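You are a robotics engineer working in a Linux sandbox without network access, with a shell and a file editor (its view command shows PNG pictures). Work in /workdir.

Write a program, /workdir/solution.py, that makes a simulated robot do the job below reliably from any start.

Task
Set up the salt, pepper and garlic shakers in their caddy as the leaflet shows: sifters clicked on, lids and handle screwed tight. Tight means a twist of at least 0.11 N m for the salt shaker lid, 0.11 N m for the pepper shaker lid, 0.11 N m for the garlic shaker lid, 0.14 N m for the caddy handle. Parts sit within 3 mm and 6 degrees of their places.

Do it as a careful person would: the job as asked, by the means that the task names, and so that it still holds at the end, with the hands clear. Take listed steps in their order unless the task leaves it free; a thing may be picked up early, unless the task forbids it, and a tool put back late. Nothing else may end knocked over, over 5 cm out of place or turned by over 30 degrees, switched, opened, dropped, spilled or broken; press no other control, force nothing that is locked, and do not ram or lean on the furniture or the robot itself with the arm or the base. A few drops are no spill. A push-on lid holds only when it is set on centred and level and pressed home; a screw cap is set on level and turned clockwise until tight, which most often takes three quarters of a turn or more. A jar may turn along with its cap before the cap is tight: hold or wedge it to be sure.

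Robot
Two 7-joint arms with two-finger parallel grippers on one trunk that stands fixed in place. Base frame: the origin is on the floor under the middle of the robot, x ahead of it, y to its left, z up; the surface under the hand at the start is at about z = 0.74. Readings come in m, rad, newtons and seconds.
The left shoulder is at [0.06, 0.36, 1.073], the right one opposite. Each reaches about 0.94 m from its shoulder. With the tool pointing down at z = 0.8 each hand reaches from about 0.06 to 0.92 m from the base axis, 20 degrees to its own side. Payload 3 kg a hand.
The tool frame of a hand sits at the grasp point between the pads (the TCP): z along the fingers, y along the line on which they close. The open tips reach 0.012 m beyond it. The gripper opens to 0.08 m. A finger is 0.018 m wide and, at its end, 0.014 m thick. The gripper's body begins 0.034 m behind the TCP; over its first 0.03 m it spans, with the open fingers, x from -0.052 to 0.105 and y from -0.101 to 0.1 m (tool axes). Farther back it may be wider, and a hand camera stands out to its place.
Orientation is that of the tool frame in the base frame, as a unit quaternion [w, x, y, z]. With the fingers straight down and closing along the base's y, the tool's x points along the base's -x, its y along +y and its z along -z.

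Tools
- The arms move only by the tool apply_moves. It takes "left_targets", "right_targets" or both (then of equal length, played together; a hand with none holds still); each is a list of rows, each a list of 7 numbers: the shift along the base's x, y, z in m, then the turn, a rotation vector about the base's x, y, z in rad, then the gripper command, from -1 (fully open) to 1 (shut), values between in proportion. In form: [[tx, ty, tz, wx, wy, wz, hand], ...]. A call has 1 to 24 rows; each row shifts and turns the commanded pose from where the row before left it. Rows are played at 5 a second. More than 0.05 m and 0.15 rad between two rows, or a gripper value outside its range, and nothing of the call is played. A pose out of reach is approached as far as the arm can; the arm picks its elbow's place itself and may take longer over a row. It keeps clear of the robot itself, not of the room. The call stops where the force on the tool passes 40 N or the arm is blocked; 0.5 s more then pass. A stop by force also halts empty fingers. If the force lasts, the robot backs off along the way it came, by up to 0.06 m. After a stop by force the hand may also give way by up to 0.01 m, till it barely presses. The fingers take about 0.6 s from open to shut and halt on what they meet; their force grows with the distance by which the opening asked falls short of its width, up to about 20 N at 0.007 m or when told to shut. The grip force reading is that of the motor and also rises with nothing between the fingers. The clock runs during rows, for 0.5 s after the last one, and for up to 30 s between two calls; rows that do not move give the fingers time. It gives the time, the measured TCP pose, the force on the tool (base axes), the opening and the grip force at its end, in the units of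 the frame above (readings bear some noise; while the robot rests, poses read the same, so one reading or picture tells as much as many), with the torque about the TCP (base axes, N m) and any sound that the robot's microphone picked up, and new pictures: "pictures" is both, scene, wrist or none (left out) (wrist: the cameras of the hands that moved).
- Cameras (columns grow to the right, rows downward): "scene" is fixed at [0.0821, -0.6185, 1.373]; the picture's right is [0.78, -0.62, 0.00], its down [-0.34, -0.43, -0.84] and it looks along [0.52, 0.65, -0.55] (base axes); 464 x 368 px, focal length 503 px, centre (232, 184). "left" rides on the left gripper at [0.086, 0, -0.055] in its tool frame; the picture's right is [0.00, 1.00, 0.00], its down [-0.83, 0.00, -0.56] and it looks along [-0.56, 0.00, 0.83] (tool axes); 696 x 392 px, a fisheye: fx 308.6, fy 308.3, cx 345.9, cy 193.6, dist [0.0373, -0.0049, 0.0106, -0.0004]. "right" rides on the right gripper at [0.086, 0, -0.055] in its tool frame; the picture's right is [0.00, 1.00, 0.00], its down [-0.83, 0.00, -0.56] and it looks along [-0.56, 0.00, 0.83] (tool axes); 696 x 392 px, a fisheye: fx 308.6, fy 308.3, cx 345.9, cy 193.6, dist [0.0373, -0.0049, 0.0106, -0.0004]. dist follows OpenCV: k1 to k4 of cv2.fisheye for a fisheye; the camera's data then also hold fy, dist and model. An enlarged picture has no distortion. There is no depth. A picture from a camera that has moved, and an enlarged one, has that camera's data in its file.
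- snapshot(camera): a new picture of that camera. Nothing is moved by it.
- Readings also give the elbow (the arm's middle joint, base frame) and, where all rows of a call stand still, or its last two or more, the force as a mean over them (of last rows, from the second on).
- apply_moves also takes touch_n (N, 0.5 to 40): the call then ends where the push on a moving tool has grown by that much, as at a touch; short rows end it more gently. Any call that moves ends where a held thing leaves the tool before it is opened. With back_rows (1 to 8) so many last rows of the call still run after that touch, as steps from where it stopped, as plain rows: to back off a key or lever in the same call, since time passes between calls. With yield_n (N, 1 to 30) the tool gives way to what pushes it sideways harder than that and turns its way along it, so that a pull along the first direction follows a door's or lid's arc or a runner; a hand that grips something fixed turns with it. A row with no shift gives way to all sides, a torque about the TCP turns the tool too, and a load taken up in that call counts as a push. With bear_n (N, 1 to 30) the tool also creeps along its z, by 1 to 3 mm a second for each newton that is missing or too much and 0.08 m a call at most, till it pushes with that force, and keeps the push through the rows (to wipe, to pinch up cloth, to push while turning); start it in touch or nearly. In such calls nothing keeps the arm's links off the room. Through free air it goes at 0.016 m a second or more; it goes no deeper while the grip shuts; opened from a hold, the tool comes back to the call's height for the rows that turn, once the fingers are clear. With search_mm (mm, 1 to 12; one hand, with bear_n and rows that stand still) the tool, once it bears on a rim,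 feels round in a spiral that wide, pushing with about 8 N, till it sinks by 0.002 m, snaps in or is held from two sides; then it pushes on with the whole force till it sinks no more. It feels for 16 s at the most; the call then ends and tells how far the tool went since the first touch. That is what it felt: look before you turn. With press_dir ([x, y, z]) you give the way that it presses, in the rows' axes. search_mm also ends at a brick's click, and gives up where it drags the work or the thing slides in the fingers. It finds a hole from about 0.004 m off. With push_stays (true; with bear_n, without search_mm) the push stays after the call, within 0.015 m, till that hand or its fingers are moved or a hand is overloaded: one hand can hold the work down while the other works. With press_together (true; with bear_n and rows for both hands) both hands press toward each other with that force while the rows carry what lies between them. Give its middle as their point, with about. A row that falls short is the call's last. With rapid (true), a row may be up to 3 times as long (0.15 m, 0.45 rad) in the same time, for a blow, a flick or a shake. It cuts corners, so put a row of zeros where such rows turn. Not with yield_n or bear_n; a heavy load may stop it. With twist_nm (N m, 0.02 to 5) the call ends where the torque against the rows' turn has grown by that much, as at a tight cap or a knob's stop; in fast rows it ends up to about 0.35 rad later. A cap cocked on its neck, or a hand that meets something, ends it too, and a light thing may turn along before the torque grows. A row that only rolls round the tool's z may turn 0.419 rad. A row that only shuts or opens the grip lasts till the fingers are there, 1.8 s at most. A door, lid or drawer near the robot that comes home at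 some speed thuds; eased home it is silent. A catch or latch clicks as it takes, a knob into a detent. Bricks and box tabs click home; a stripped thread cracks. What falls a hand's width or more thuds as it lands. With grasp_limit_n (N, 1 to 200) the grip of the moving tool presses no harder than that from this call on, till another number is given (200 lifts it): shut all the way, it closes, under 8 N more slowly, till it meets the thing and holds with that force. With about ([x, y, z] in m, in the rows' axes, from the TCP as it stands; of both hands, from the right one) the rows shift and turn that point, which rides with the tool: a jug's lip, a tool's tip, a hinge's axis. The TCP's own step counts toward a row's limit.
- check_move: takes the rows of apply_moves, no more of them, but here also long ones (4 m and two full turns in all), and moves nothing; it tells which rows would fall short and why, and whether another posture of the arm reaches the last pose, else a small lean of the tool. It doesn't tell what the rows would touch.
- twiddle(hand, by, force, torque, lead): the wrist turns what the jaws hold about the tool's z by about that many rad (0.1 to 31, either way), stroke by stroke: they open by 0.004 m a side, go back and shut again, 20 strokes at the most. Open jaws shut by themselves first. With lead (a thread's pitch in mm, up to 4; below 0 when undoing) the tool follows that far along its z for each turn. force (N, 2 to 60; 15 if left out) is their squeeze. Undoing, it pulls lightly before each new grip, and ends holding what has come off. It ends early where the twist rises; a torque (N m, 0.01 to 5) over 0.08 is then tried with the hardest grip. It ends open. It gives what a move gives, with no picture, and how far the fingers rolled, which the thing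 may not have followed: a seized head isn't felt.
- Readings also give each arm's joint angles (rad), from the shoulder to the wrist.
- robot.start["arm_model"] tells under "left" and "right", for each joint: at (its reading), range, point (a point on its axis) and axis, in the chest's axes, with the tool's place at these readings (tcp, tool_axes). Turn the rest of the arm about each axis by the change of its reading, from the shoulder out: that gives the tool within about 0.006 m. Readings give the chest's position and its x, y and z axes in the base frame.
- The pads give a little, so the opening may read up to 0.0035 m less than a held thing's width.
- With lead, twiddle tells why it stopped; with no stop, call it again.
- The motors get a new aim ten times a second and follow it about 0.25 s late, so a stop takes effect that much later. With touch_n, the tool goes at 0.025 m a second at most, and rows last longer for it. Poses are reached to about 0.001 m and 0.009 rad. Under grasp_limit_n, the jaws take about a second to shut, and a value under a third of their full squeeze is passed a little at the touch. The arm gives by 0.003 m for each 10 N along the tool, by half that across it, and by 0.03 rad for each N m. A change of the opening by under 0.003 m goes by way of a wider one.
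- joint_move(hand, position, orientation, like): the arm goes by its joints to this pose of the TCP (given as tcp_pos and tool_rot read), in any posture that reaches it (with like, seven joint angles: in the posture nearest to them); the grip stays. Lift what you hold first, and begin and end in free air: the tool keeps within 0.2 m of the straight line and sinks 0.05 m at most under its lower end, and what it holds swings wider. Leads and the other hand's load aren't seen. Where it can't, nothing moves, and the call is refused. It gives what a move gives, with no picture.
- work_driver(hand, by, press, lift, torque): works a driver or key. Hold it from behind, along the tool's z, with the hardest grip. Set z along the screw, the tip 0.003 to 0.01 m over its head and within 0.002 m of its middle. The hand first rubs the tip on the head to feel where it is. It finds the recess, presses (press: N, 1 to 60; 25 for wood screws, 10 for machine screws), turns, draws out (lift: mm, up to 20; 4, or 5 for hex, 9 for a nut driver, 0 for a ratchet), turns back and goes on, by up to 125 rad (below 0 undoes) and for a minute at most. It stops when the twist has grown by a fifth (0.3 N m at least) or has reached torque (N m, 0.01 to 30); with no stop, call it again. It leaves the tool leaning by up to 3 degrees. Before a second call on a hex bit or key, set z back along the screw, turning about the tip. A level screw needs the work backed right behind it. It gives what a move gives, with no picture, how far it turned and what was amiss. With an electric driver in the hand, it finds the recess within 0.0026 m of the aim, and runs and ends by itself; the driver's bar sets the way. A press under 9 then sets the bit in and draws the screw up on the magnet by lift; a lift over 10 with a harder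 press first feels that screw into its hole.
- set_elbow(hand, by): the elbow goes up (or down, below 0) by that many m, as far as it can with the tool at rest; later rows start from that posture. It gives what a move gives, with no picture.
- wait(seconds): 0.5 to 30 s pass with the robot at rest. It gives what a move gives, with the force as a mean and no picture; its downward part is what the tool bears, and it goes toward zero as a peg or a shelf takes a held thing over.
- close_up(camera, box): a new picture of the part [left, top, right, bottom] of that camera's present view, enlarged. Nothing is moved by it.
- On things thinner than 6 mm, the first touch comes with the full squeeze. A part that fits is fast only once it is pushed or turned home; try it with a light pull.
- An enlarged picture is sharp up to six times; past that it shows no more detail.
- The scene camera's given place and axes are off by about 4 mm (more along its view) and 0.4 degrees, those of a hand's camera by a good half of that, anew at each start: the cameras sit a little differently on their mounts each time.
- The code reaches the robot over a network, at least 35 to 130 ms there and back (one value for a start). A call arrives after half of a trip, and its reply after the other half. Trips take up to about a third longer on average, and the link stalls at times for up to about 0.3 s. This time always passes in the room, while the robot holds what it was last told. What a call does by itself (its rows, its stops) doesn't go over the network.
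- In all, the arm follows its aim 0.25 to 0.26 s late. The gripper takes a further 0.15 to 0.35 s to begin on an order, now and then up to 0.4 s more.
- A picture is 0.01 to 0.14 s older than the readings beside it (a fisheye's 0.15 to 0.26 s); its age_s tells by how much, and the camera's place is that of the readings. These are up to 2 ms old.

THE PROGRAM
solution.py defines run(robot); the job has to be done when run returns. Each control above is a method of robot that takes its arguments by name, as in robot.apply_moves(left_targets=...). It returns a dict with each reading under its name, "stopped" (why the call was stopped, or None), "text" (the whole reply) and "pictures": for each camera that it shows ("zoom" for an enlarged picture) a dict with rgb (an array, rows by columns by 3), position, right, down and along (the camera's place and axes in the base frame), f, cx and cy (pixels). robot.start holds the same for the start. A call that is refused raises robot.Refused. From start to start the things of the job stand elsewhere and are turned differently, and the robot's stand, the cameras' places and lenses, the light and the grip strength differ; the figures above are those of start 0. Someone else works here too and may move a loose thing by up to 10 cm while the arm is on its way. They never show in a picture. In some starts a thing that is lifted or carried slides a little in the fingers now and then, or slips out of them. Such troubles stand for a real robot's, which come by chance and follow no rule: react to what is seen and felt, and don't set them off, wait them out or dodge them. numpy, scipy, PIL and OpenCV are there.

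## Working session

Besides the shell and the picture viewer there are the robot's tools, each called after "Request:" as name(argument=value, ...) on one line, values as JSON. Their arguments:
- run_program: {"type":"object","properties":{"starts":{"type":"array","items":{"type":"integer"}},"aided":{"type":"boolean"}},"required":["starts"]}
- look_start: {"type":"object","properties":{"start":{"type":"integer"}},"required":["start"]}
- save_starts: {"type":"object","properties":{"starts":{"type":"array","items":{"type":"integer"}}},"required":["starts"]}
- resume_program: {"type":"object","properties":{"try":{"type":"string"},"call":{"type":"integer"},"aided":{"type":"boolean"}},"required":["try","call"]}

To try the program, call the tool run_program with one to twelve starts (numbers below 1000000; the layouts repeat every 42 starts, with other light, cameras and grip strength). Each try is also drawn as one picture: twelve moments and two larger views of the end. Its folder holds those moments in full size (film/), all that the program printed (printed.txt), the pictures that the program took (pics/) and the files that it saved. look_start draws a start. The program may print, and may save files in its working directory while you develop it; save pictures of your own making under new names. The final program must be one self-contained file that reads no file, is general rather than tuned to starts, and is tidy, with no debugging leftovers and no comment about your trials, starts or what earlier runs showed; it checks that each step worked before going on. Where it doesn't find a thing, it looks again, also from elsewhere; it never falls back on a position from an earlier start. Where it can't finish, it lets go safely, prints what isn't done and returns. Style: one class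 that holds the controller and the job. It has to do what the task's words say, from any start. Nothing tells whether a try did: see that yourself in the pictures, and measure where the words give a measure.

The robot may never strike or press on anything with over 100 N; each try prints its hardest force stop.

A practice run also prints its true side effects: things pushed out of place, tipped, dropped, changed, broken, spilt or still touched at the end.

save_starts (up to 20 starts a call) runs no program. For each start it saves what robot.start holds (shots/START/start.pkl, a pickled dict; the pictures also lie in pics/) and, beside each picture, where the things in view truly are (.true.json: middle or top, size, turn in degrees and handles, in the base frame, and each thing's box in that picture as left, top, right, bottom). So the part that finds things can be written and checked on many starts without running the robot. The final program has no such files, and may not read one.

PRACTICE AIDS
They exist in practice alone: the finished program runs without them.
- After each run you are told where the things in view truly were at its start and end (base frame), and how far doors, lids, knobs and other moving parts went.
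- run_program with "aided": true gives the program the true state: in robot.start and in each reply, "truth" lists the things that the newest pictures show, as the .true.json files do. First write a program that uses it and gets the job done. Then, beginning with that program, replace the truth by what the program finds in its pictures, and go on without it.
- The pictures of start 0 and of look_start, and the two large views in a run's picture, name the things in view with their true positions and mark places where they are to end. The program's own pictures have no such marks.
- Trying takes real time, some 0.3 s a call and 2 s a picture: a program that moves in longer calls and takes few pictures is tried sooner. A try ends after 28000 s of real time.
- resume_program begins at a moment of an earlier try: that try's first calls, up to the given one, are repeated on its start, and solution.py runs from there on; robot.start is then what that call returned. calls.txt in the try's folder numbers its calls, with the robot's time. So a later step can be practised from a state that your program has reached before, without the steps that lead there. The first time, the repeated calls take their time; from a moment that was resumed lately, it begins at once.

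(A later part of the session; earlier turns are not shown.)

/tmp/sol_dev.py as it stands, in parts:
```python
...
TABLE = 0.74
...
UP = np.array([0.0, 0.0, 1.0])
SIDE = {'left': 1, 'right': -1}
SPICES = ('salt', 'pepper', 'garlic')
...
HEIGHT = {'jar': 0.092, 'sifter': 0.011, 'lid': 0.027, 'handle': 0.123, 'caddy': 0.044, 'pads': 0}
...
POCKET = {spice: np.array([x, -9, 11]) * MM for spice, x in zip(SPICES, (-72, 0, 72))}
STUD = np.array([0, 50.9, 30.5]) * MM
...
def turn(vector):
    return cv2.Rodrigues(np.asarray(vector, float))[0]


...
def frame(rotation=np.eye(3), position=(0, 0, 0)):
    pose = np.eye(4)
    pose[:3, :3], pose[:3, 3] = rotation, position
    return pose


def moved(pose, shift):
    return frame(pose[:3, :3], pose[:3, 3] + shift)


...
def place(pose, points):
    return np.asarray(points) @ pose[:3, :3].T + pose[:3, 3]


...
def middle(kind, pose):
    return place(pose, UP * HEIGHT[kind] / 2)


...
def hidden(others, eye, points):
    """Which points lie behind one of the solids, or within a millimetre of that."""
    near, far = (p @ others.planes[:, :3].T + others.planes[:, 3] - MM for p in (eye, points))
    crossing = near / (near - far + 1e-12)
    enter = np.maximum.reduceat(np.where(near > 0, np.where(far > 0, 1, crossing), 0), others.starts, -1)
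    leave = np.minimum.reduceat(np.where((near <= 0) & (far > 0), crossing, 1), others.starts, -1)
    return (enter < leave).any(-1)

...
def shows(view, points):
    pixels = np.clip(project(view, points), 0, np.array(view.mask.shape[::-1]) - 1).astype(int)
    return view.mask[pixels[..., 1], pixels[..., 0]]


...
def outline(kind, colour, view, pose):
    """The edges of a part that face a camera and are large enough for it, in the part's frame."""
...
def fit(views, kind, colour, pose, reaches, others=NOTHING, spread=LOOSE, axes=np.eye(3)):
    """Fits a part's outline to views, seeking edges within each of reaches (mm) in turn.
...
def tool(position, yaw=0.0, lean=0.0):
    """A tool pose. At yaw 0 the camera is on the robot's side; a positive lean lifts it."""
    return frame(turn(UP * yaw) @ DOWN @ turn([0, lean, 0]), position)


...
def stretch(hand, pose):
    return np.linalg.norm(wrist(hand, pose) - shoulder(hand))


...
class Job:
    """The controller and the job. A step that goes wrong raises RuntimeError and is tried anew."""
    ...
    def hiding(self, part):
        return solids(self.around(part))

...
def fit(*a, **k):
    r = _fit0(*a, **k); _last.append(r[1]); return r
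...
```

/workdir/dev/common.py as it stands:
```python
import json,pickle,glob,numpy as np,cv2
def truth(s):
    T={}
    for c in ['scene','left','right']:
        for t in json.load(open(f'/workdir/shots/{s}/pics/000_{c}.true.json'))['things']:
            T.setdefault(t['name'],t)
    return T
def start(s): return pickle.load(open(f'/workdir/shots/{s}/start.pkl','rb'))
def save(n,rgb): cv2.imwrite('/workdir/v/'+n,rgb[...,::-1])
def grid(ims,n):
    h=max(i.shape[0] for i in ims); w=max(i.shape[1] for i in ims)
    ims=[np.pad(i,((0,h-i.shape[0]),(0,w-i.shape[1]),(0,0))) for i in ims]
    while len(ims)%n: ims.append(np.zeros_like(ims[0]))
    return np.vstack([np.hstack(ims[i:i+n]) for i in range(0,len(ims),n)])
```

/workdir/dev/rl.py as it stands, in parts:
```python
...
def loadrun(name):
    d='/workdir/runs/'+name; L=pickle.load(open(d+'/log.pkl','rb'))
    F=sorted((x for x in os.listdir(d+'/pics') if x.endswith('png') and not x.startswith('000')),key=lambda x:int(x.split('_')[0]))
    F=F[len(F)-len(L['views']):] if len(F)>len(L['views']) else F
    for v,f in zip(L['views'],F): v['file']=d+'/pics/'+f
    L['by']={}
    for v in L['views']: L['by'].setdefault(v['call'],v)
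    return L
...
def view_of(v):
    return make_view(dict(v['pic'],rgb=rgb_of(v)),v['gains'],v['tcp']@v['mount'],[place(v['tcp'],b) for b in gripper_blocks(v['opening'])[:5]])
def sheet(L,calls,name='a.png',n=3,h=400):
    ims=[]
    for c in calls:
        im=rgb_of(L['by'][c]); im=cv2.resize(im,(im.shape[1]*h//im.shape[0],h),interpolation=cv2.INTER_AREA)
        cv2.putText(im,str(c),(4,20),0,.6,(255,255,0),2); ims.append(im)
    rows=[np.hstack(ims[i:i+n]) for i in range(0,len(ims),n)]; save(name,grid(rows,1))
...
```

```bash
cd /workdir && grep -A14 '#130 inspect' runs/009_start0/log.txt | cut -c1-220; grep -A12 '#35 inspect' runs/009_start0/log.txt | cut -c1-220;  grep -v 'reach_for\|set_grip' runs/009_start24/log.txt | cut -c1-190 | sed -n '13,135p' | grep -v 'measure caddy\|apply_m.*w0.05'; cd dev; python -c "
from rl import *
L=loadrun('009_start0')
sheet(L,[42,43,137,145],n=4,h=340)"
```

```text
  #130 inspect at(530.4 -235.1 751.8) t26.3 ERR(0.4 -0.1 -0.2) tt27 ty-18.0 s0.86 
   #131 [226] apply_m left p[0.5219, -0.2347, 0.7671] F[-0.1, 0.0, 0.3] M[0.01, 0.04, -0.01] w0.0437 
   #132 [227] apply_m left p[0.5269, -0.236, 0.76] F[-0.6, 0.0, 0.9] M[0.0, 0.02, -0.02] w0.0437 
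  #132 reach_for off(0.5 -0.8 0.1)  
  #133 set_grip 0.034  
  #137 measure_held at(623.1 45.7 902.1) t1.1 ERR(0.1 -0.3 -0.9) tt1 ty70.0 tcp-in-part(0.4 0.2 12.8) axis[ 0.0017  0.0137 -0.9999] s0.68 
  #138 measure salt shaker at(620.7 47.6 797.3) t0.3 ERR(-0.3 -0.4 0.3) tt0 ty90.0 s0.73 
   #140 [237] apply_m left p[0.6206, 0.0491, 0.8615] F[0.3, 0.5, 0.2] M[0.0, -0.01, -0.06] w0.034 
   #141 [239] apply_m left p[0.6211, 0.0479, 0.8479] F[-0.7, -0.1, 1.1] M[0.0, -0.01, 0.05] w0.034 stopped in row 2 (left hand): touch
   #142 [240] apply_m left p[0.6216, 0.0475, 0.8474] F[-0.5, 1.0, 8.3] M[0.02, 0.12, -0.01] w0.034 
  #142 lower True off(1.1 -0.7 -0.2)  
  #145 measure salt shaker at(621.4 47.5 797.5) t0.3 ERR(-0.6 -0.5 0.5) tt0 ty90.0 s0.73 
  #145 check_seated at(621.3 47.4 841.3) t0.4 ERR(0.3 0.4 -0.7) tt0 ty70.0 misfit(0.3 0.8) True s0.73 
#145 [243] install ======== pepper sifter
  #145 plan right seat_goals h14.5 lam-0 lean0 tw-1.00 st0.458  1.5s
  #35 inspect at(678.2 326.4 763.0) t90.0 ERR(0.2 -0.6 0.0) tt90 ty14.0 s0.83 
   #36 [69] apply_m left p[0.6827, 0.3086, 0.7703] F[0.1, -0.2, -0.1] M[-0.02, -0.01, -0.01] w0.055 
   #37 [70] apply_m left p[0.6832, 0.3089, 0.763] F[0.7, 0.4, -0.6] M[0.0, 0.02, -0.01] w0.055 
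  #37 reach_for off(0.6 -0.0 0.0)  
  #38 set_grip 0.0457  
!! #43 [80] measure_held: the pepper shaker is not seen in the fingers best 0.00
!! #44 [82] put: there is no room to put the pepper shaker down best 0.00
   #45 [92] apply_m left p[0.5359, 0.3772, 0.763] F[-0.3, -0.8, 0.7] M[-0.02, 0.05, -0.01] w0.0457 stopped in row 7 (left hand): touch
  #49 find pepper shaker  at(539.6 357.5 763.0) t90.0 ERR(-1.4 -1.5 0.0) tt90 ty-166.0 s0.83 
  #49 plan left standing_goals h65.0 lam45 lean45 tw-0.18 st0.484  
  #52 inspect at(540.2 358.4 763.0) t90.0 ERR(-0.8 -0.6 0.0) tt90 ty-166.0 s0.73 
  #54 inspect at(541.3 358.3 763.0) t90.0 ERR(0.3 -0.7 0.0) tt90 ty-166.0 s0.76 
   #55 [108] apply_m left p[0.5476, 0.334, 0.7682] F[-0.9, 0.5, -0.3] M[0.0, 0.01, -0.02] w0.0548 
#9 [10] install ======== salt shaker
  #9 plan left seat_goals h65.0 lam-0 lean0 tw0.66 st0.417  
  #13 inspect at(473.4 79.5 786.0) t0.0 ERR(0.4 -0.5 0.0) tt0 ty48.0 s0.73 
  #15 inspect at(473.6 79.7 786.0) t0.0 ERR(0.6 -0.3 0.0) tt0 ty48.0 s0.84 
  #21 find garlic sifter  at(566.3 -127.3 754.5) t0.0 ERR(-0.7 -0.3 0.5) tt0 ty8.0; salt shaker lid  at(622.1 -281.8 762.5) t0.0 ERR(-0.9 0.2 0.5) tt0 ty1.0; garlic shaker lid  at(555.1 -274
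  #22 measure_held at(620.0 96.7 940.9) t0.7 ERR(0.0 -0.3 -0.1) tt1 ty0.0 tcp-in-part(-0.3 0.1 66.0) axis[ 0.0022 -0.0034 -1.    ] s0.73 
   #25 [48] apply_m left p[0.6205, 0.0954, 0.8507] F[-0.1, -0.5, -1.8] M[0.03, 0.02, -0.03] w0.0458 
   #26 [50] apply_m left p[0.6218, 0.0956, 0.8169] F[1.1, -1.2, -1.5] M[-0.01, 0.02, -0.01] w0.0458 stopped in row 2 (left hand): touch
  #26 lower True off(1.2 0.1 0.0)  
  #29 check_seated at(621.1 95.7 797.3) t0.7 ERR(0.1 -1.3 0.3) tt0 ty0.0 misfit(0.4 0.5) True s0.73 
#29 [53] install ======== pepper shaker
  #29 plan left seat_goals h65.0 lam-0 lean0 tw1.54 st0.675  
  #32 inspect at(774.7 97.3 786.0) t0.0 ERR(0.7 0.3 0.0) tt0 ty-156.0 s0.73 
  #34 inspect at(774.7 97.3 786.0) t0.0 ERR(0.7 0.3 0.0) tt0 ty-156.0 s0.84 
  #40 find garlic sifter  at(566.3 -127.3 754.5) t0.0 ERR(-0.7 -0.3 0.5) tt0 ty8.0; salt shaker lid  at(622.1 -281.8 762.5) t0.0 ERR(-0.9 0.2 0.5) tt0 ty1.0; garlic shaker lid  at(555.1 -274
  #41 measure_held at(621.5 24.5 937.9) t1.3 ERR(0.5 -0.5 -0.1) tt1 ty91.0 tcp-in-part(-1.8 0.2 69.0) axis[ 0.0246  0.0025 -0.9997] s0.73 
   #44 [74] apply_m left p[0.62, 0.0222, 0.8534] F[0.8, 0.0, -0.4] M[0.0, 0.02, -0.03] w0.0459 
   #45 [76] apply_m left p[0.6205, 0.0238, 0.8202] F[0.4, 0.1, 0.3] M[-0.04, 0.01, 0.02] w0.0459 stopped in row 2 (left hand): touch
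  #45 lower True off(0.1 1.7 0.2)  
  #48 check_seated at(621.1 27.1 802.9) t1.6 ERR(0.1 1.1 5.9) tt0 ty90.0 misfit(3.2 5.9) False s0.55 
  #48 plan left seat_goals h65.0 lam-0 lean2 tw-0.24 st0.560  
  #51 inspect at(621.2 27.4 803.3) t1.9 ERR(0.2 1.4 6.3) tt0 ty90.0 s0.55 
  #53 inspect at(620.5 25.1 795.0) t0.0 ERR(-0.5 -0.9 -2.0) tt0 ty90.0 s0.84 
  #59 find garlic sifter  at(566.3 -127.3 754.5) t0.0 ERR(-0.7 -0.3 0.5) tt0 ty8.0; salt shaker lid  at(622.1 -281.8 762.5) t0.0 ERR(-0.9 0.2 0.5) tt0 ty1.0; garlic shaker lid  at(555.1 -274
  #60 measure_held at(622.0 26.8 943.5) t0.4 ERR(-0.0 -0.2 -0.5) tt0 ty90.0 tcp-in-part(0.1 0.2 63.6) axis[ 0.0049 -0.0013 -1.    ] s0.72 
   #63 [94] apply_m left p[0.6205, 0.0238, 0.8479] F[0.1, 0.2, -0.7] M[0.0, -0.01, 0.04] w0.0457 
   #64 [97] apply_m left p[0.621, 0.0243, 0.8153] F[-0.5, -0.5, -1.2] M[0.01, -0.01, 0.04] w0.0457 stopped in row 2 (left hand): touch
  #64 lower True off(0.8 0.2 1.1)  
  #67 check_seated at(621.1 24.7 799.3) t1.2 ERR(0.1 -0.3 2.3) tt0 ty90.0 misfit(1.0 2.7) False s0.64 
  #67 plan left seat_goals h65.0 lam-0 lean1 tw-0.25 st0.563  
  #70 inspect at(621.0 23.8 795.0) t0.0 ERR(-0.0 -1.2 -2.0) tt0 ty90.0 s0.73 
  #70 plan left seat_goals h65.0 lam-0 lean0 tw-0.25 st0.568  
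!! #73 [103] inspect: the pepper shaker is not where it was best 0.33
  #75 find pepper shaker  at(622.0 23.1 795.0) t0.0 ERR(1.0 -1.9 -2.0) tt0 ty90.0 s0.71 
  #75 plan left seat_goals h65.0 lam-0 lean0 tw-0.26 st0.570  
  #78 inspect at(621.0 24.0 795.0) t0.0 ERR(-0.0 -1.0 -2.0) tt0 ty90.0 s0.73 
  #80 inspect at(621.4 24.0 795.0) t0.0 ERR(0.4 -1.0 -2.0) tt0 ty90.0 s0.82 
  #86 find garlic sifter  at(566.3 -127.3 754.5) t0.0 ERR(-0.7 -0.3 0.5) tt0 ty8.0; salt shaker lid  at(622.1 -281.8 762.5) t0.0 ERR(-0.9 0.2 0.5) tt0 ty1.0; garlic shaker lid  at(555.1 -274
  #87 measure_held at(620.4 24.4 942.4) t0.4 ERR(0.4 0.4 0.4) tt0 ty90.0 tcp-in-part(1.7 -0.2 63.5) axis[ 0.0103  0.0019 -0.9999] s0.73 
   #90 [124] apply_m left p[0.6185, 0.0229, 0.8499] F[-0.5, 0.0, -1.4] M[0.0, -0.02, -0.01] w0.0454 
   #91 [127] apply_m left p[0.6214, 0.0235, 0.8148] F[0.1, -0.5, -0.7] M[0.0, -0.01, 0.0] w0.0454 stopped in row 2 (left hand): touch
  #91 lower True off(1.1 1.0 0.4)  
  #94 check_seated at(620.2 25.2 796.9) t0.3 ERR(-0.8 -0.8 -0.1) tt0 ty90.0 misfit(1.1 0.0) True s0.73 
#94 [130] install ======== garlic shaker
  #94 plan left seat_goals h65.0 lam-0 lean0 tw-0.17 st0.581  
  #97 inspect at(727.4 338.4 786.6) t4.6 ERR(2.4 1.4 0.6) tt0 ty-59.0 s0.53 
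  #97 plan left seat_goals h65.0 lam-0 lean5 tw-0.17 st0.568  
  #100 inspect at(724.7 336.6 786.0) t0.0 ERR(-0.3 -0.4 0.0) tt0 ty-59.0 s0.73 
  #100 plan left seat_goals h65.0 lam-0 lean0 tw-0.21 st0.580  
  #103 inspect at(724.7 336.6 786.0) t0.0 ERR(-0.3 -0.4 0.0) tt0 ty-59.0 s0.73 
  #105 inspect at(724.8 336.6 786.0) t0.0 ERR(-0.2 -0.4 -0.0) tt0 ty-59.0 s0.84 
  #111 find salt shaker lid  at(622.1 -281.8 762.5) t0.0 ERR(-0.9 0.2 0.5) tt0 ty1.0; garlic shaker lid  at(555.1 -274.9 762.5) t0.0 ERR(-0.9 0.1 0.5) tt0 ty-15.0 s0.21 
!! #112 [148] measure_held: the garlic shaker is not seen in the fingers best 0.24
  #116 measure_held at(380.8 -19.0 946.9) t27.8 ERR(-0.2 1.0 19.9) tt2 ty-90.0 tcp-in-part(7.9 0.3 55.7) axis[ 0.4653 -0.043  -0.8841] s0.30 
  #119 measure_held at(381.2 -18.4 938.7) t7.4 ERR(1.2 -6.4 14.7) tt26 ty-91.0 tcp-in-part(8.3 0.2 60.8) axis[ 0.3546 -0.0853 -0.9311] s0.35 
   #121 [158] apply_m left p[0.38, -0.0271, 0.8204] F[-0.4, -0.4, -1.0] M[-0.02, -0.03, 0.02] w0.0452 stopped in row 1 (left hand): touch
   #122 [159] apply_m left p[0.3798, -0.0274, 0.8204] F[-0.8, -0.4, 0.2] M[-0.05, -0.07, -0.05] w0.0452 stopped in row 1 (left hand): touch
  #122 lower True off(-0.4 0.9 19.6)  
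  #124 plan left seat_goals h65.0 lam-0 lean0 tw0.09 st0.410  
  #126 find garlic shaker  at(373.7 54.2 799.8) t147.6 ERR(-0.3 50.2 13.8) tt0 ty-91.0; pepper sifter  at(737.2 -9.2 745.5) t0.0 ERR(-1.8 -1.2 0.5) tt0 ty-99.0 s0.55 
!! #127 [164] inspect: the garlic shaker is not where it was best 0.36
  #129 find garlic shaker LOST at(373.7 54.2 799.8) t147.6 ERR(-0.3 50.2 13.8) tt0 ty-91.0 s0.44 
  #138 survey 
      caddy  at(628.7 24.8 762.0) t0.0 ERR(-1.3 -0.2 0.0) tt0 ty-90.0
      garlic shaker  at(372.8 5.6 786.0) t0.0 ERR(-1.2 1.6 0.0) tt0 ty-91.0
      salt sifter  at(504.3 -41.4 745.5) t0.0 ERR(-0.7 -1.4 0.5) tt0 ty101.0
      pepper sifter  at(736.7 -9.4 745.5) t0.0 ERR(-2.3 -1.4 0.5) tt0 ty-99.0
      garlic sifter  at(566.2 -127.6 754.5) t0.0 ERR(-0.8 -0.6 0.5) tt0 ty8.0
      salt shaker lid  at(622.0 -282.0 762.5) t0.0 ERR(-1.0 0.0 0.5) tt0 ty1.0
      pepper shaker lid  at(754.7 -93.3 763.5) t21.3 ERR(-3.3 0.7 4.5) tt17 ty134.0
      garlic shaker lid  at(555.2 -274.9 762.5) t0.0 ERR(-0.8 0.1 0.5) tt0 ty-15.0
      caddy handle  at(759.4 -223.1 810.5) t0.0 ERR(0.4 -0.1 0.5) tt0 ty25.0 s0.71 9.3s
  #138 plan left seat_goals h65.0 lam-0 lean0 tw0.02 st0.390  
  #141 find pepper sifter  at(736.7 -9.4 745.5) t0.0 ERR(-2.3 -1.4 0.5) tt0 ty-99.0 s0.00 
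  #142 inspect at(373.3 3.9 786.0) t0.0 ERR(-0.7 -0.1 0.0) tt0 ty-91.0 s0.73 
  #144 inspect at(373.3 3.9 786.0) t0.0 ERR(-0.7 -0.1 0.0) tt0 ty-91.0 s0.84 
  #150 find salt shaker lid  at(622.0 -282.0 762.5) t0.0 ERR(-1.0 0.0 0.5) tt0 ty1.0; garlic shaker lid  at(555.2 -274.9 762.5) t0.0 ERR(-0.8 0.1 0.5) tt0 ty-15.0 s0.43 
  #151 measure_held at(620.9 -46.9 939.8) t0.5 ERR(-0.1 0.1 -0.2) tt1 ty-90.0 tcp-in-part(0.1 -0.1 64.9) axis[ 0.0112 -0.0042 -0.9999] s0.73 
   #154 [212] apply_m left p[0.6202, -0.0473, 0.8499] F[0.5, 0.6, -1.6] M[0.0, -0.01, -0.02] w0.0454 
   #155 [214] apply_m left p[0.6202, -0.0471, 0.8204] F[0.0, 0.3, -0.3] M[-0.03, 0.0, -0.04] w0.0454 stopped in row 2 (left hand): touch
  #155 lower False off(0.0 0.9 4.7)  
  #157 find salt shaker lid  at(622.0 -282.0 762.5) t0.0 ERR(-1.0 0.0 0.5) tt0 ty1.0; garlic shaker lid  at(555.2 -274.9 762.5) t0.0 ERR(-0.8 0.1 0.5) tt0 ty-15.0 s0.23 
  #158 measure_held at(620.6 -45.5 934.9) t0.5 ERR(-0.4 -0.5 -0.1) tt0 ty-90.0 tcp-in-part(0.2 -0.1 69.2) axis[ 0.0131  0.0011 -0.9999] s0.73 
   #161 [219] apply_m left p[0.6202, -0.0479, 0.8537] F[-0.4, 0.0, -1.3] M[0.01, 0.0, 0.0] w0.0454 
   #162 [221] apply_m left p[0.6202, -0.0466, 0.8205] F[-0.4, -0.1, -1.7] M[-0.02, -0.01, -0.04] w0.0454 stopped in row 2 (left hand): touch
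  #162 lower True off(0.2 1.2 0.3)  
  #165 check_seated at(619.6 -47.2 797.3) t0.4 ERR(-0.4 -1.2 0.3) tt0 ty-90.0 misfit(0.8 0.4) True s0.73 
#165 [224] install ======== salt sifter
  #165 plan left seat_goals h14.5 lam-0 lean0 tw1.53 st0.523  1.6s
  #168 inspect at(505.5 -40.5 745.5) t0.0 ERR(0.5 -0.5 0.5) tt0 ty101.0 s0.78 
  #170 inspect at(505.9 -40.3 745.5) t0.0 ERR(0.9 -0.3 0.5) tt0 ty101.0 s0.83 
   #171 [235] apply_m left p[0.5039, -0.0435, 0.7604] F[0.2, -0.1, 0.2] M[0.0, -0.01, 0.03] w0.0436 
   #172 [236] apply_m left p[0.5068, -0.0386, 0.7547] F[-0.1, -0.1, 0.0] M[0.0, 0.03, -0.01] w0.0436 
  #177 measure_held at(623.4 97.4 900.0) t0.3 ERR(0.4 -0.6 -1.0) tt0 ty8.0 tcp-in-part(1.4 -0.2 15.8) axis[ 0.0059  0.001  -1.    ] s0.65 
  #178 measure salt shaker at(621.1 96.0 797.3) t0.3 ERR(0.1 -1.0 0.3) tt0 ty0.0 s0.73 
   #180 [246] apply_m left p[0.6219, 0.0957, 0.8652] F[-0.7, -0.2, 0.0] M[0.01, 0.02, 0.01] w0.0339 
   #181 [247] apply_m left p[0.6214, 0.0942, 0.8496] F[0.1, -0.7, 0.3] M[-0.01, 0.06, -0.02] w0.0339 stopped in row 2 (left hand): touch heard: snap
   #182 [248] apply_m left p[0.6215, 0.0944, 0.8495] F[-1.1, -0.8, 5.1] M[-0.04, 0.13, 0.01] w0.0339 
  #182 lower True off(0.6 -0.4 -1.1)  
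  #185 measure salt shaker at(621.7 95.5 797.1) t0.4 ERR(-0.3 -0.5 0.1) tt0 ty0.0 s0.73 
  #185 check_seated at(621.8 95.7 839.9) t1.0 ERR(-0.2 -0.3 -0.1) tt0 ty9.0 misfit(0.0 -0.1) True s0.73 
#185 [251] install ======== pepper sifter
  #185 plan right seat_goals h14.5 lam-0 lean0 tw1.91 st0.683  1.9s
  #190 inspect at(738.9 -7.5 745.5) t0.0 ERR(-0.1 0.5 0.5) tt0 ty-99.0 s0.79 
  #192 inspect at(739.0 -7.6 745.5) t0.0 ERR(0.0 0.4 0.5) tt0 ty-99.0 s0.88 
```

View /workdir/v/a.png

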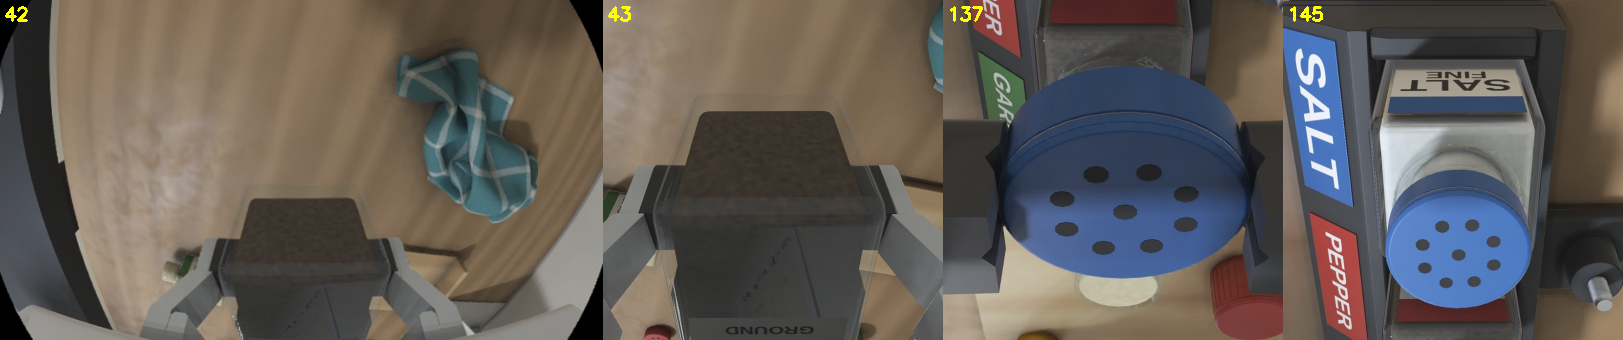

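```bash
cd /workdir/dev && python - <<'E'
from rl import *
for s in range(42):
    T=truth(s); t=T['iron caddy']; C=frame(turn(UP*np.radians(t['yaw'])),[*t['centre'][:2],TABLE])
    pts=[place(C,POCKET[k]+UP*.065) for k in SPICES]+[place(C,POCKET[k]+UP*.094) for k in SPICES]+[place(C,STUD+UP*.112)]
    st=[min(stretch(h,tool(p)) for h in SIDE) for p in pts]
    if max(st)>.67 or min(st)<.36: print(s,t['centre'][:2],t['yaw'],np.round(st,3), T['seasoning leaflet']['centre'][:2] if 'seasoning leaflet' in T else '')
E
cat t22.py | head -40
```

```text
28 [0.682, 0.019] -3.0 [0.564 0.627 0.692 0.562 0.626 0.691 0.601] 
33 [0.73, -0.025] -90.0 [0.645 0.655 0.625 0.644 0.653 0.624 0.707] 
34 [0.751, 0.025] 7.0 [0.628 0.687 0.748 0.626 0.685 0.746 0.654] 
35 [0.762, -0.011] 0.0 [0.63  0.694 0.759 0.628 0.692 0.758 0.684] 
36 [0.753, -0.063] -95.0 [0.688 0.66  0.628 0.687 0.658 0.627 0.711] 
from t21 import *
def topmap(j,s):
    log,T,M=load(s); V=[l['view'] for l in log if l['tag']=='survey']
    L,W=from_above(V,[v.rgb for v in V],TABLE+.005); im=np.clip(blend(L,W[...,None]**2*1+0*L) if 0 else (L*W[...,None]**3).sum(0)/((W**3).sum(0)[...,None]+1e-9),0,255).astype('u1')
    k=2; im=cv2.resize(im,None,fx=k,fy=k)
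    for lv,c in ((0,(255,255,0)),(.025,(255,0,255)),(.055,(255,0,0))):
        cs,_=cv2.findContours(cv2.resize((j.cloth>TABLE+lv+1e-4).astype('u1'),None,fx=k,fy=k),cv2.RETR_LIST,cv2.CHAIN_APPROX_NONE); cv2.drawContours(im,cs,-1,c,1)
    for b in j.slabs+j.around(None):
        cv2.polylines(im,[cv2.convexHull(np.round(((b[:,:2]-CORNER)/CELL)[:,::-1]*k).astype('i4'))],True,(0,0,0),1)
    return im[::-1,::-1][100:680,60:1060]
save('a.png',grid([topmap(job(s),s) for s in (10,11,16,25)],2))
```

```bash
cd /workdir/dev && cat t21.py | head -50; python - <<'E'
import re
src=open('/workdir/dev/t22.py').read().replace("(10,11,16,25)","(34,35)")
exec(src)
E
```

```text
# offline planner test on recorded surveys
from lab import *
import sys
for f in sorted(glob.glob('/workdir/src/p[45]*.py')): exec(compile(open(f).read(),f,'exec'))
import os
def job(s):
    j=Job(SimpleNamespace(start={})); f=f'/tmp/job{s}.pkl'
    if not os.path.exists(f):
        log,T,M=load(s); V=[l['view'] for l in log if l['tag']=='survey']
        j.leaflet=find_leaflet(V); j.slabs,j.rails=find_boards(V); j.cloth=cloth_heights(V); j.find(V,j.parts,.3)
        pickle.dump((j.leaflet,j.slabs,j.rails,j.cloth,[p.pose for p in j.parts]),open(f,'wb'))
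    j.leaflet,j.slabs,j.rails,j.cloth,P=pickle.load(open(f,'rb'))
    for p,q in zip(j.parts,P): p.pose=q; p.lost=False
    return j
for s in map(int,sys.argv[1:] if __name__=='__main__' else []):
    j=job(s)
    print('start',s)
    for p in j.steps:
        for k in range(3):
            t0=time.time()
            try: h,g,route=j.plan(p)
            except RuntimeError as e: print('  ',e); break
            Tt=p.pose@g; room=j.room(p,middle(p.kind,p.pose)); room.hiding=j.hiding(p); c=j.grasp_cost(h,p,p.pose,g,room); t1=time.time()-t0
            c2,rel=j.best_release(h,p,g,route(p))
            if c+c2>4.5 or route!=j.seat_goals or abs(g[2,0])>.2: print(f"  {p.name:18s} t{np.degrees(tilt(p.pose)):3.0f} {h:5s} {route.__name__:14s} h{g[2,3]*1e3:.0f} lam{np.degrees(np.arctan2(-g[2,0],-g[2,2])):4.0f} lean{np.degrees(leaning(Tt)):3.0f} st{stretch(h,Tt):.3f} pick {c:.1f} put {c2:.1f} lean{np.degrees(leaning(rel)):3.0f} at{rel[:2,3]} {t1:.1f}s")
            p.pose=rel@np.linalg.inv(g)
            if route==j.seat_goals: p.mounted=True; break
```

View /workdir/v/a.png

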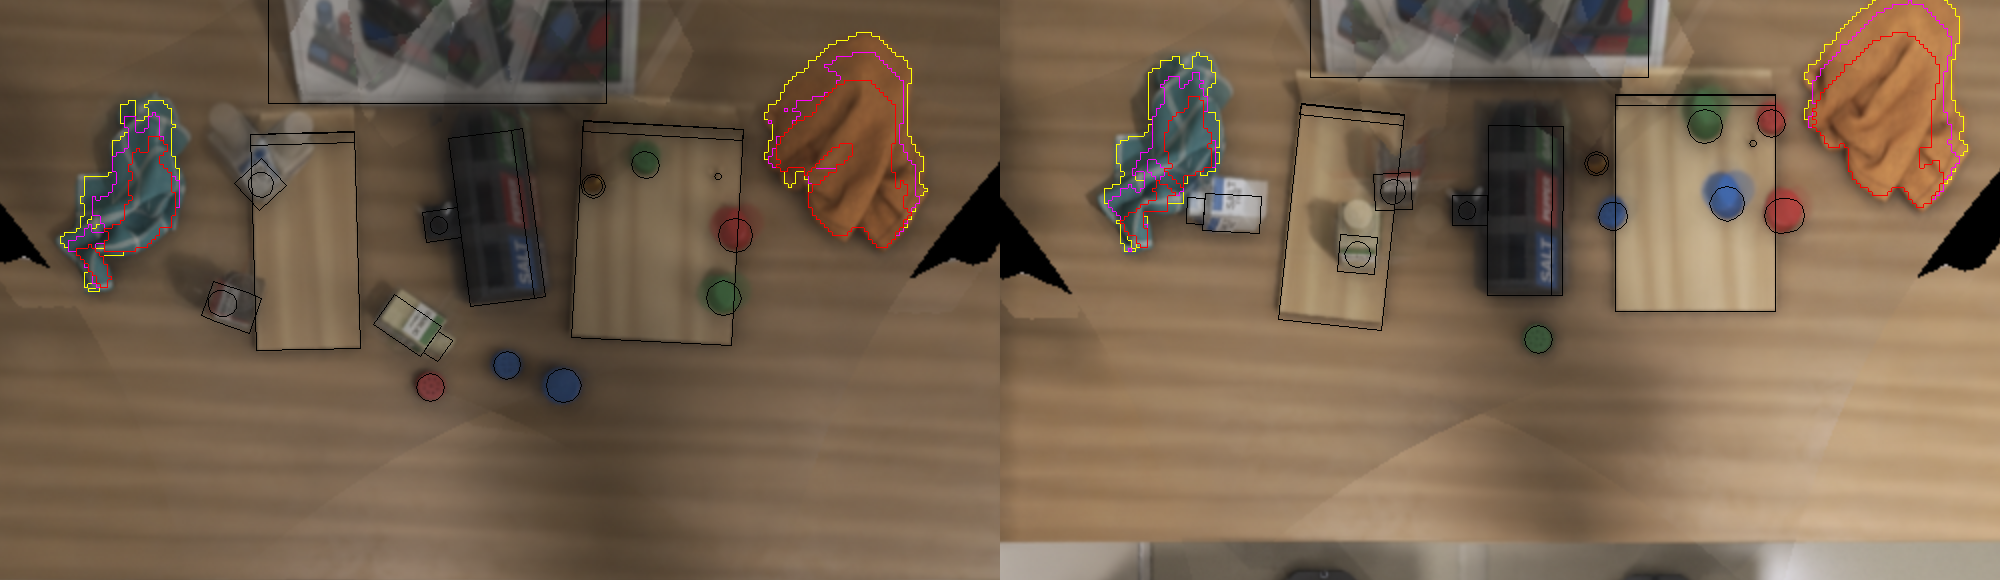

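```bash
cd /workdir
cat > solution.py <<'E'
import numpy as np
def run(robot):
    def show(r,tag):
        T={t['name']:t for t in r.get('truth') or []}
        print(tag,r['time_s'],r['left_tcp_pos'],r['left_force'],r['left_ft_torque'],r['left_opening'],r['left_grip_force'],(r.get('stopped') or '')[:70],r.get('heard'),[(T[n]['centre'][2],T[n]['yaw']) for n in ('salt shaker','salt shaker lid') if n in T])
    def grip(w,**k): return robot.apply_moves(left_targets=[[0,0,0,0,0,0,1-2*w/0.08]],**k)
    r=grip(0.06); print([k for k in r if k!='truth'])
    r=robot.twiddle(hand='left',by=7.6,force=15,torque=0.2,lead=3); show(r,'tw'); print([k for k in r if k!='truth'])
    r=robot.apply_moves(left_targets=[[0,0,0,0,0,0.3,-.5]]*3,pictures='wrist'); show(r,'back')
    r=grip(0,grasp_limit_n=10); show(r,'shut')
    for k in range(3):
        r=robot.apply_moves(left_targets=[[0,0,-0.000024,0,0,-0.05,1]]*20,twist_nm=0.2,pictures='wrist'); show(r,'turn')
        if r['stopped']: print(r['stopped']); break
    for k in range(8):
        r=robot.apply_moves(left_targets=[[0,0,0,0,0,-0.04,1]]+[[0,0,0,0,0,0,1]]*3,pictures='wrist'); show(r,'more')
    r=grip(0,grasp_limit_n=200); show(r,'hard')
    for k in range(8):
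        r=robot.apply_moves(left_targets=[[0,0,0,0,0,-0.04,1]]+[[0,0,0,0,0,0,1]]*3,pictures='wrist'); show(r,'more')
E
```

```text
(no output)
```

Request:
resume_program(try="009_start13", call=147, aided=true)

```text
start 13: the program ran to its end; ended at 302 s after 23 calls; force stops 0; side effects: shaker salt lid is still touched; picture: runs/012_start13/film.png
truly, at the start (base frame, m): iron caddy middle [0.63, 0.075, 0.762], turned -90.0 degrees; salt shaker middle [0.476, 0.236, 0.786], turned -123.0 degrees; pepper shaker middle [0.597, 0.374, 0.792], turned 43.0 degrees; garlic shaker middle [0.768, 0.101, 0.786], turned -112.0 degrees; salt sifter middle [0.505, 0.058, 0.745], turned 110.0 degrees; salt shaker lid middle [0.492, -0.219, 0.753], turned 62.0 degrees; pepper sifter middle [0.517, 0.124, 0.745], turned -123.0 degrees; pepper shaker lid middle [0.785, -0.169, 0.762], turned -166.0 degrees; garlic sifter middle [0.756, -0.016, 0.745], turned -168.0 degrees; garlic shaker lid middle [0.592, -0.153, 0.762], turned -113.0 degrees; caddy handle middle [0.695, -0.176, 0.81], turned 123.0 degrees; shaker lid board middle [0.679, -0.158, 0.759], turned -89.0 degrees; shaker jar board middle [0.675, 0.293, 0.759], turned -88.0 degrees; orange t-shirt middle [0.776, -0.383, 0.772], its own corners (two of the hem, then the upper outer ends) [[0.769, -0.304, 0.741], [0.778, -0.376, 0.741], [0.676, -0.432, 0.741], [0.851, -0.328, 0.741]], the middle of its top edge [0.751, -0.467, 0.745], 20% lying open; teal towel middle [0.735, 0.502, 0.765], its own corners [[0.858, 0.478, 0.744], [0.762, 0.512, 0.741], [0.608, 0.552, 0.741], [0.758, 0.578, 0.741]], 19% lying open; seasoning leaflet middle [0.931, 0.105, 0.873], turned -91.0 degrees
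truly, at the end (base frame, m): iron caddy middle [0.63, 0.075, 0.762], turned -90.0 degrees; salt shaker middle [0.621, 0.147, 0.797], turned -93.0 degrees; pepper shaker middle [0.622, 0.074, 0.797], turned 0.0 degrees; garlic shaker middle [0.622, 0.004, 0.797], turned 180.0 degrees; salt shaker lid middle [0.621, 0.147, 0.836], turned -81.0 degrees; pepper sifter middle [0.622, 0.074, 0.84], turned 146.0 degrees; pepper shaker lid middle [0.785, -0.169, 0.762], turned -166.0 degrees; garlic sifter middle [0.622, 0.004, 0.84], turned 139.0 degrees; garlic shaker lid middle [0.592, -0.153, 0.762], turned -113.0 degrees; caddy handle middle [0.695, -0.176, 0.81], turned 123.0 degrees; shaker jar board middle [0.675, 0.293, 0.759], turned -88.0 degrees; seasoning leaflet middle [0.931, 0.105, 0.873], turned -91.0 degrees; shaker lid board middle [0.679, -0.158, 0.759], turned -89.0 degrees; teal towel middle [0.735, 0.502, 0.765], its own corners [[0.858, 0.478, 0.744], [0.762, 0.512, 0.741], [0.608, 0.552, 0.741], [0.758, 0.578, 0.741]], 19% lying open
, -0.5, -0.5] [0.02, -0.04, 0.02] 0.0423 9.7  None [(0.797, -92.0), (0.836, -27.0)]
turn 277.7 [0.6212, 0.1473, 0.8424] [0.6, 0.6, -0.5] [-0.01, 0.08, -0.01] 0.0423 11.0 stopped in row 20 (left hand): the torque grew by the amount asked; th None [(0.798, -90.0), (0.836, -78.0)]
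stopped in row 20 (left hand): the torque grew by the amount asked; the commanded pose is now the measured one
more 279.2 [0.6213, 0.1472, 0.8424] [0.9, -0.1, 1.0] [0.04, -0.06, 0.11] 0.0423 10.0  None [(0.798, -92.0), (0.836, -80.0)]
more 280.6 [0.6212, 0.1471, 0.8422] [0.2, -0.1, 0.0] [0.05, 0.04, 0.25] 0.0427 10.9  None [(0.797, -93.0), (0.836, -81.0)]
more 282.0 [0.6211, 0.1471, 0.8425] [-1.8, 0.0, 0.1] [0.06, 0.04, 0.19] 0.0425 11.4  None [(0.797, -93.0), (0.836, -81.0)]
more 283.5 [0.6215, 0.147, 0.8426] [0.5, 0.9, -0.4] [0.08, -0.05, 0.23] 0.0426 11.7  None [(0.797, -93.0), (0.836, -81.0)]
more 284.9 [0.6212, 0.1472, 0.8424] [-1.8, 0.7, -0.3] [0.07, -0.08, 0.19] 0.0426 11.4  None [(0.797, -93.0), (0.836, -81.0)]
more 286.3 [0.6209, 0.1474, 0.8423] [0.3, 0.4, 0.9] [0.02, -0.01, 0.08] 0.0425 11.4  None [(0.797, -93.0), (0.836, -81.0)]
more 287.8 [0.6207, 0.1477, 0.8423] [-1.7, -0.3, -0.7] [0.05, -0.05, 0.1] 0.0426 10.5  None [(0.797, -93.0), (0.836, -81.0)]
more 289.2 [0.6208, 0.1475, 0.8424] [0.2, -0.9, 0.5] [-0.01, -0.06, 0.1] 0.0423 10.4  None [(0.797, -93.0), (0.836, -81.0)]
hard 290.5 [0.6208, 0.1477, 0.8425] [-0.5, 0.7, -0.3] [0.13, -0.06, 0.21] 0.0419 33.9  None [(0.797, -93.0), (0.836, -81.0)]
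more 292.0 [0.6208, 0.1475, 0.8426] [-0.1, -0.5, 0.4] [0.05, 0.03, 0.57] 0.042 33.7  None [(0.797, -93.0), (0.836, -81.0)]
more 293.4 [0.6211, 0.1472, 0.8427] [-0.3, -0.5, 0.0] [0.05, -0.08, 0.59] 0.0422 33.4  None [(0.797, -93.0), (0.836, -81.0)]
more 294.8 [0.6209, 0.1476, 0.8428] [-0.6, 0.7, 0.5] [0.05, -0.05, 0.61] 0.0421 33.8  None [(0.797, -93.0), (0.836, -81.0)]
more 296.3 [0.6209, 0.1472, 0.8429] [1.7, 1.6, 0.3] [0.02, -0.09, 0.61] 0.0423 33.8  None [(0.797, -93.0), (0.836, -81.0)]
more 297.7 [0.6209, 0.1472, 0.8429] [0.1, -0.3, 0.6] [0.03, 0.02, 0.48] 0.0418 34.3  None [(0.797, -93.0), (0.836, -81.0)]
more 299.1 [0.6211, 0.1469, 0.8431] [-1.2, -0.9, -0.3] [0.07, -0.03, 0.46] 0.0419 34.5  None [(0.797, -93.0), (0.836, -81.0)]
more 300.6 [0.6211, 0.1468, 0.8431] [-0.9, -0.6, 0.2] [0.03, -0.08, 0.37] 0.0419 34.3  None [(0.797, -93.0), (0.836, -81.0)]
more 302.0 [0.6212, 0.1464, 0.8431] [-0.1, -1.2, 3.4] [-0.05, -0.04, 0.37] 0.0419 34.3  None [(0.797, -93.0), (0.836, -81.0)]
```

```bash
cd /workdir && cp /tmp/sol_dev.py solution.py
```

```text
(no output)
```

```bash
cd /workdir && head -c 1500 runs/012_start13/printed.txt; grep -rn "heard" dev/*.py | head -5
```

```text
['stopped', 'text', 'time_s', 'left_tcp_pos', 'left_tool_rot', 'left_force', 'left_mean force', 'left_ft_torque', 'left_opening', 'left_grip_force', 'left_joint angles', 'left_elbow', 'right_tcp_pos', 'right_tool_rot', 'right_force', 'right_mean force', 'right_ft_torque', 'right_opening', 'right_grip_force', 'right_joint angles', 'right_elbow', "left joints allow a turn about the tool's z of", 'chest position', 'chest axes', 'pictures']
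tw 262.6 [0.621, 0.1476, 0.8434] [-0.3, -0.2, 0.5] [-0.06, 0.01, 0.0] 0.0644 0.0  None [(0.797, -90.0), (0.837, 30.0)]
['stopped', 'text', 'time_s', 'left_tcp_pos', 'left_tool_rot', 'left_force', 'left_mean force', 'left_ft_torque', 'left_opening', 'left_grip_force', 'left_joint angles', 'left_elbow', 'right_tcp_pos', 'right_tool_rot', 'right_force', 'right_mean force', 'right_ft_torque', 'right_opening', 'right_grip_force', 'right_joint angles', 'right_elbow', 'chest position', 'chest axes', 'fingers rolled', 'strokes', 'pictures']
back 264.3 [0.6208, 0.1477, 0.8429] [-0.1, 0.2, 0.3] [-0.01, 0.0, 0.03] 0.0595 0.1  None [(0.797, -90.0), (0.837, 30.0)]
shut 266.8 [0.6208, 0.1482, 0.8428] [-0.6, 0.2, 0.4] [-0.04, 0.02, 0.01] 0.0423 9.6  None [(0.797, -90.0), (0.837, 30.0)]
turn 271.4 [0.6215, 0.148, 0.8424] [2.1, -0.5, -0.5] [0.02, -0.04, 0.02] 0.0423 9.7  None [(0.797, -92.0), (0.836, -27.0)]
turn 277.7 [0.6212, 0.1473, 0.8424] [0.6, 0.6, -0.5] [-0.01, 0.08, -0.01] 0.0423 11.0 stopped in row 20 (left hand): the torque grew by the amount asked; dev/trace.py:18:            ex = [l[:90] for l in r['text'].split('\n') if l.startswith(('heard', 'fingers rolled', 'strokes'))]
```

```bash
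cd /workdir/dev && cat > t30.py <<'E'
# support of true poses in recorded wide views vs. visibility
from rl import *
rows=[]
for run_ in sys.argv[1:]:
    L=loadrun(run_); j=Job(SimpleNamespace(start={})); j.slabs,j.rails,j.leaflet,j.cloth=L['furniture']
    for v in L['views'][6:]:
        if 'dist' not in v['pic']: continue
        V=view_of(v)
        for p in j.parts: p.pose=v['parts'][p.name]
        for p in j.parts:
            t=v['truth'].get({'caddy':'iron caddy'}.get(p.name,p.name))
            if t is None or t.get('call')!=v['call'] or np.linalg.norm(middle(p.kind,p.pose)-t['centre'])>.004 or t['centre'][2]>.82 or (p.kind=='jar' and abs(t['centre'][2]-.797)<.001): continue
            H=j.hiding(p); pts=place(p.pose,outline(p.kind,p.colour,V,p.pose)[:,:3])
            if not len(pts): continue
            seen=shows(V,pts)&~hidden(H,V.eye,pts)
            s=fit([V],p.kind,p.colour,p.pose,(3,2,1.5),H)[1]
            s2=fit([V],p.kind,p.colour,moved(p.pose,[.04,.03,0]),(3,2,1.5),H)[1]
            rows.append((p.kind,np.linalg.norm(V.eye-middle(p.kind,p.pose)),seen.mean(),seen.sum(),s,s2,run_,v['call'],p.name))
for k in HEIGHT:
    R=[r for r in rows if r[0]==k and r[2]>.7]
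    for lo,hi in ((0,.25),(.25,.32),(.32,.4),(.4,1)):
        a=np.array([r[4:6] for r in R if lo<r[1]<=hi])
        if len(a): print(k,lo,hi,len(a),'true',np.percentile(a[:,0],[0,10,50]).round(2),'off',np.percentile(a[:,1],[50,90,100]).round(2))
print([r for r in rows if r[2]>.7 and r[1]<.32 and r[4]<.25])
E
python t30.py 009_start0 009_start24 009_start13
```

```text
jar 0 0.25 13 true [0.58 0.6  0.71] off [0.   0.   0.06]
jar 0.25 0.32 6 true [0.64 0.67 0.73] off [0. 0. 0.]
jar 0.32 0.4 4 true [0.57 0.62 0.72] off [0.01 0.07 0.09]
jar 0.4 1 3 true [0.66 0.68 0.74] off [0.06 0.12 0.14]
sifter 0 0.25 12 true [0.5  0.6  0.73] off [0. 0. 0.]
sifter 0.25 0.32 35 true [0.5  0.59 0.68] off [0. 0. 0.]
sifter 0.32 0.4 23 true [0.62 0.64 0.7 ] off [0. 0. 0.]
sifter 0.4 1 22 true [0.62 0.67 0.73] off [0. 0. 0.]
lid 0 0.25 11 true [0.67 0.67 0.75] off [0. 0. 0.]
lid 0.25 0.32 13 true [0.69 0.73 0.76] off [0. 0. 0.]
lid 0.32 0.4 29 true [0.66 0.72 0.76] off [0.   0.   0.12]
lid 0.4 1 77 true [0.65 0.72 0.78] off [0. 0. 0.]
handle 0 0.25 4 true [0.63 0.65 0.7 ] off [0.   0.05 0.07]
handle 0.25 0.32 2 true [0.71 0.71 0.72] off [0. 0. 0.]
handle 0.32 0.4 4 true [0.64 0.65 0.69] off [0.   0.09 0.13]
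handle 0.4 1 6 true [0.75 0.77 0.82] off [0.   0.04 0.09]
caddy 0.25 0.32 1 true [0.85 0.85 0.85] off [0.08 0.08 0.08]
caddy 0.32 0.4 7 true [0.79 0.79 0.81] off [0.12 0.14 0.14]
caddy 0.4 1 4 true [0.69 0.71 0.74] off [0.13 0.19 0.21]
[]
```

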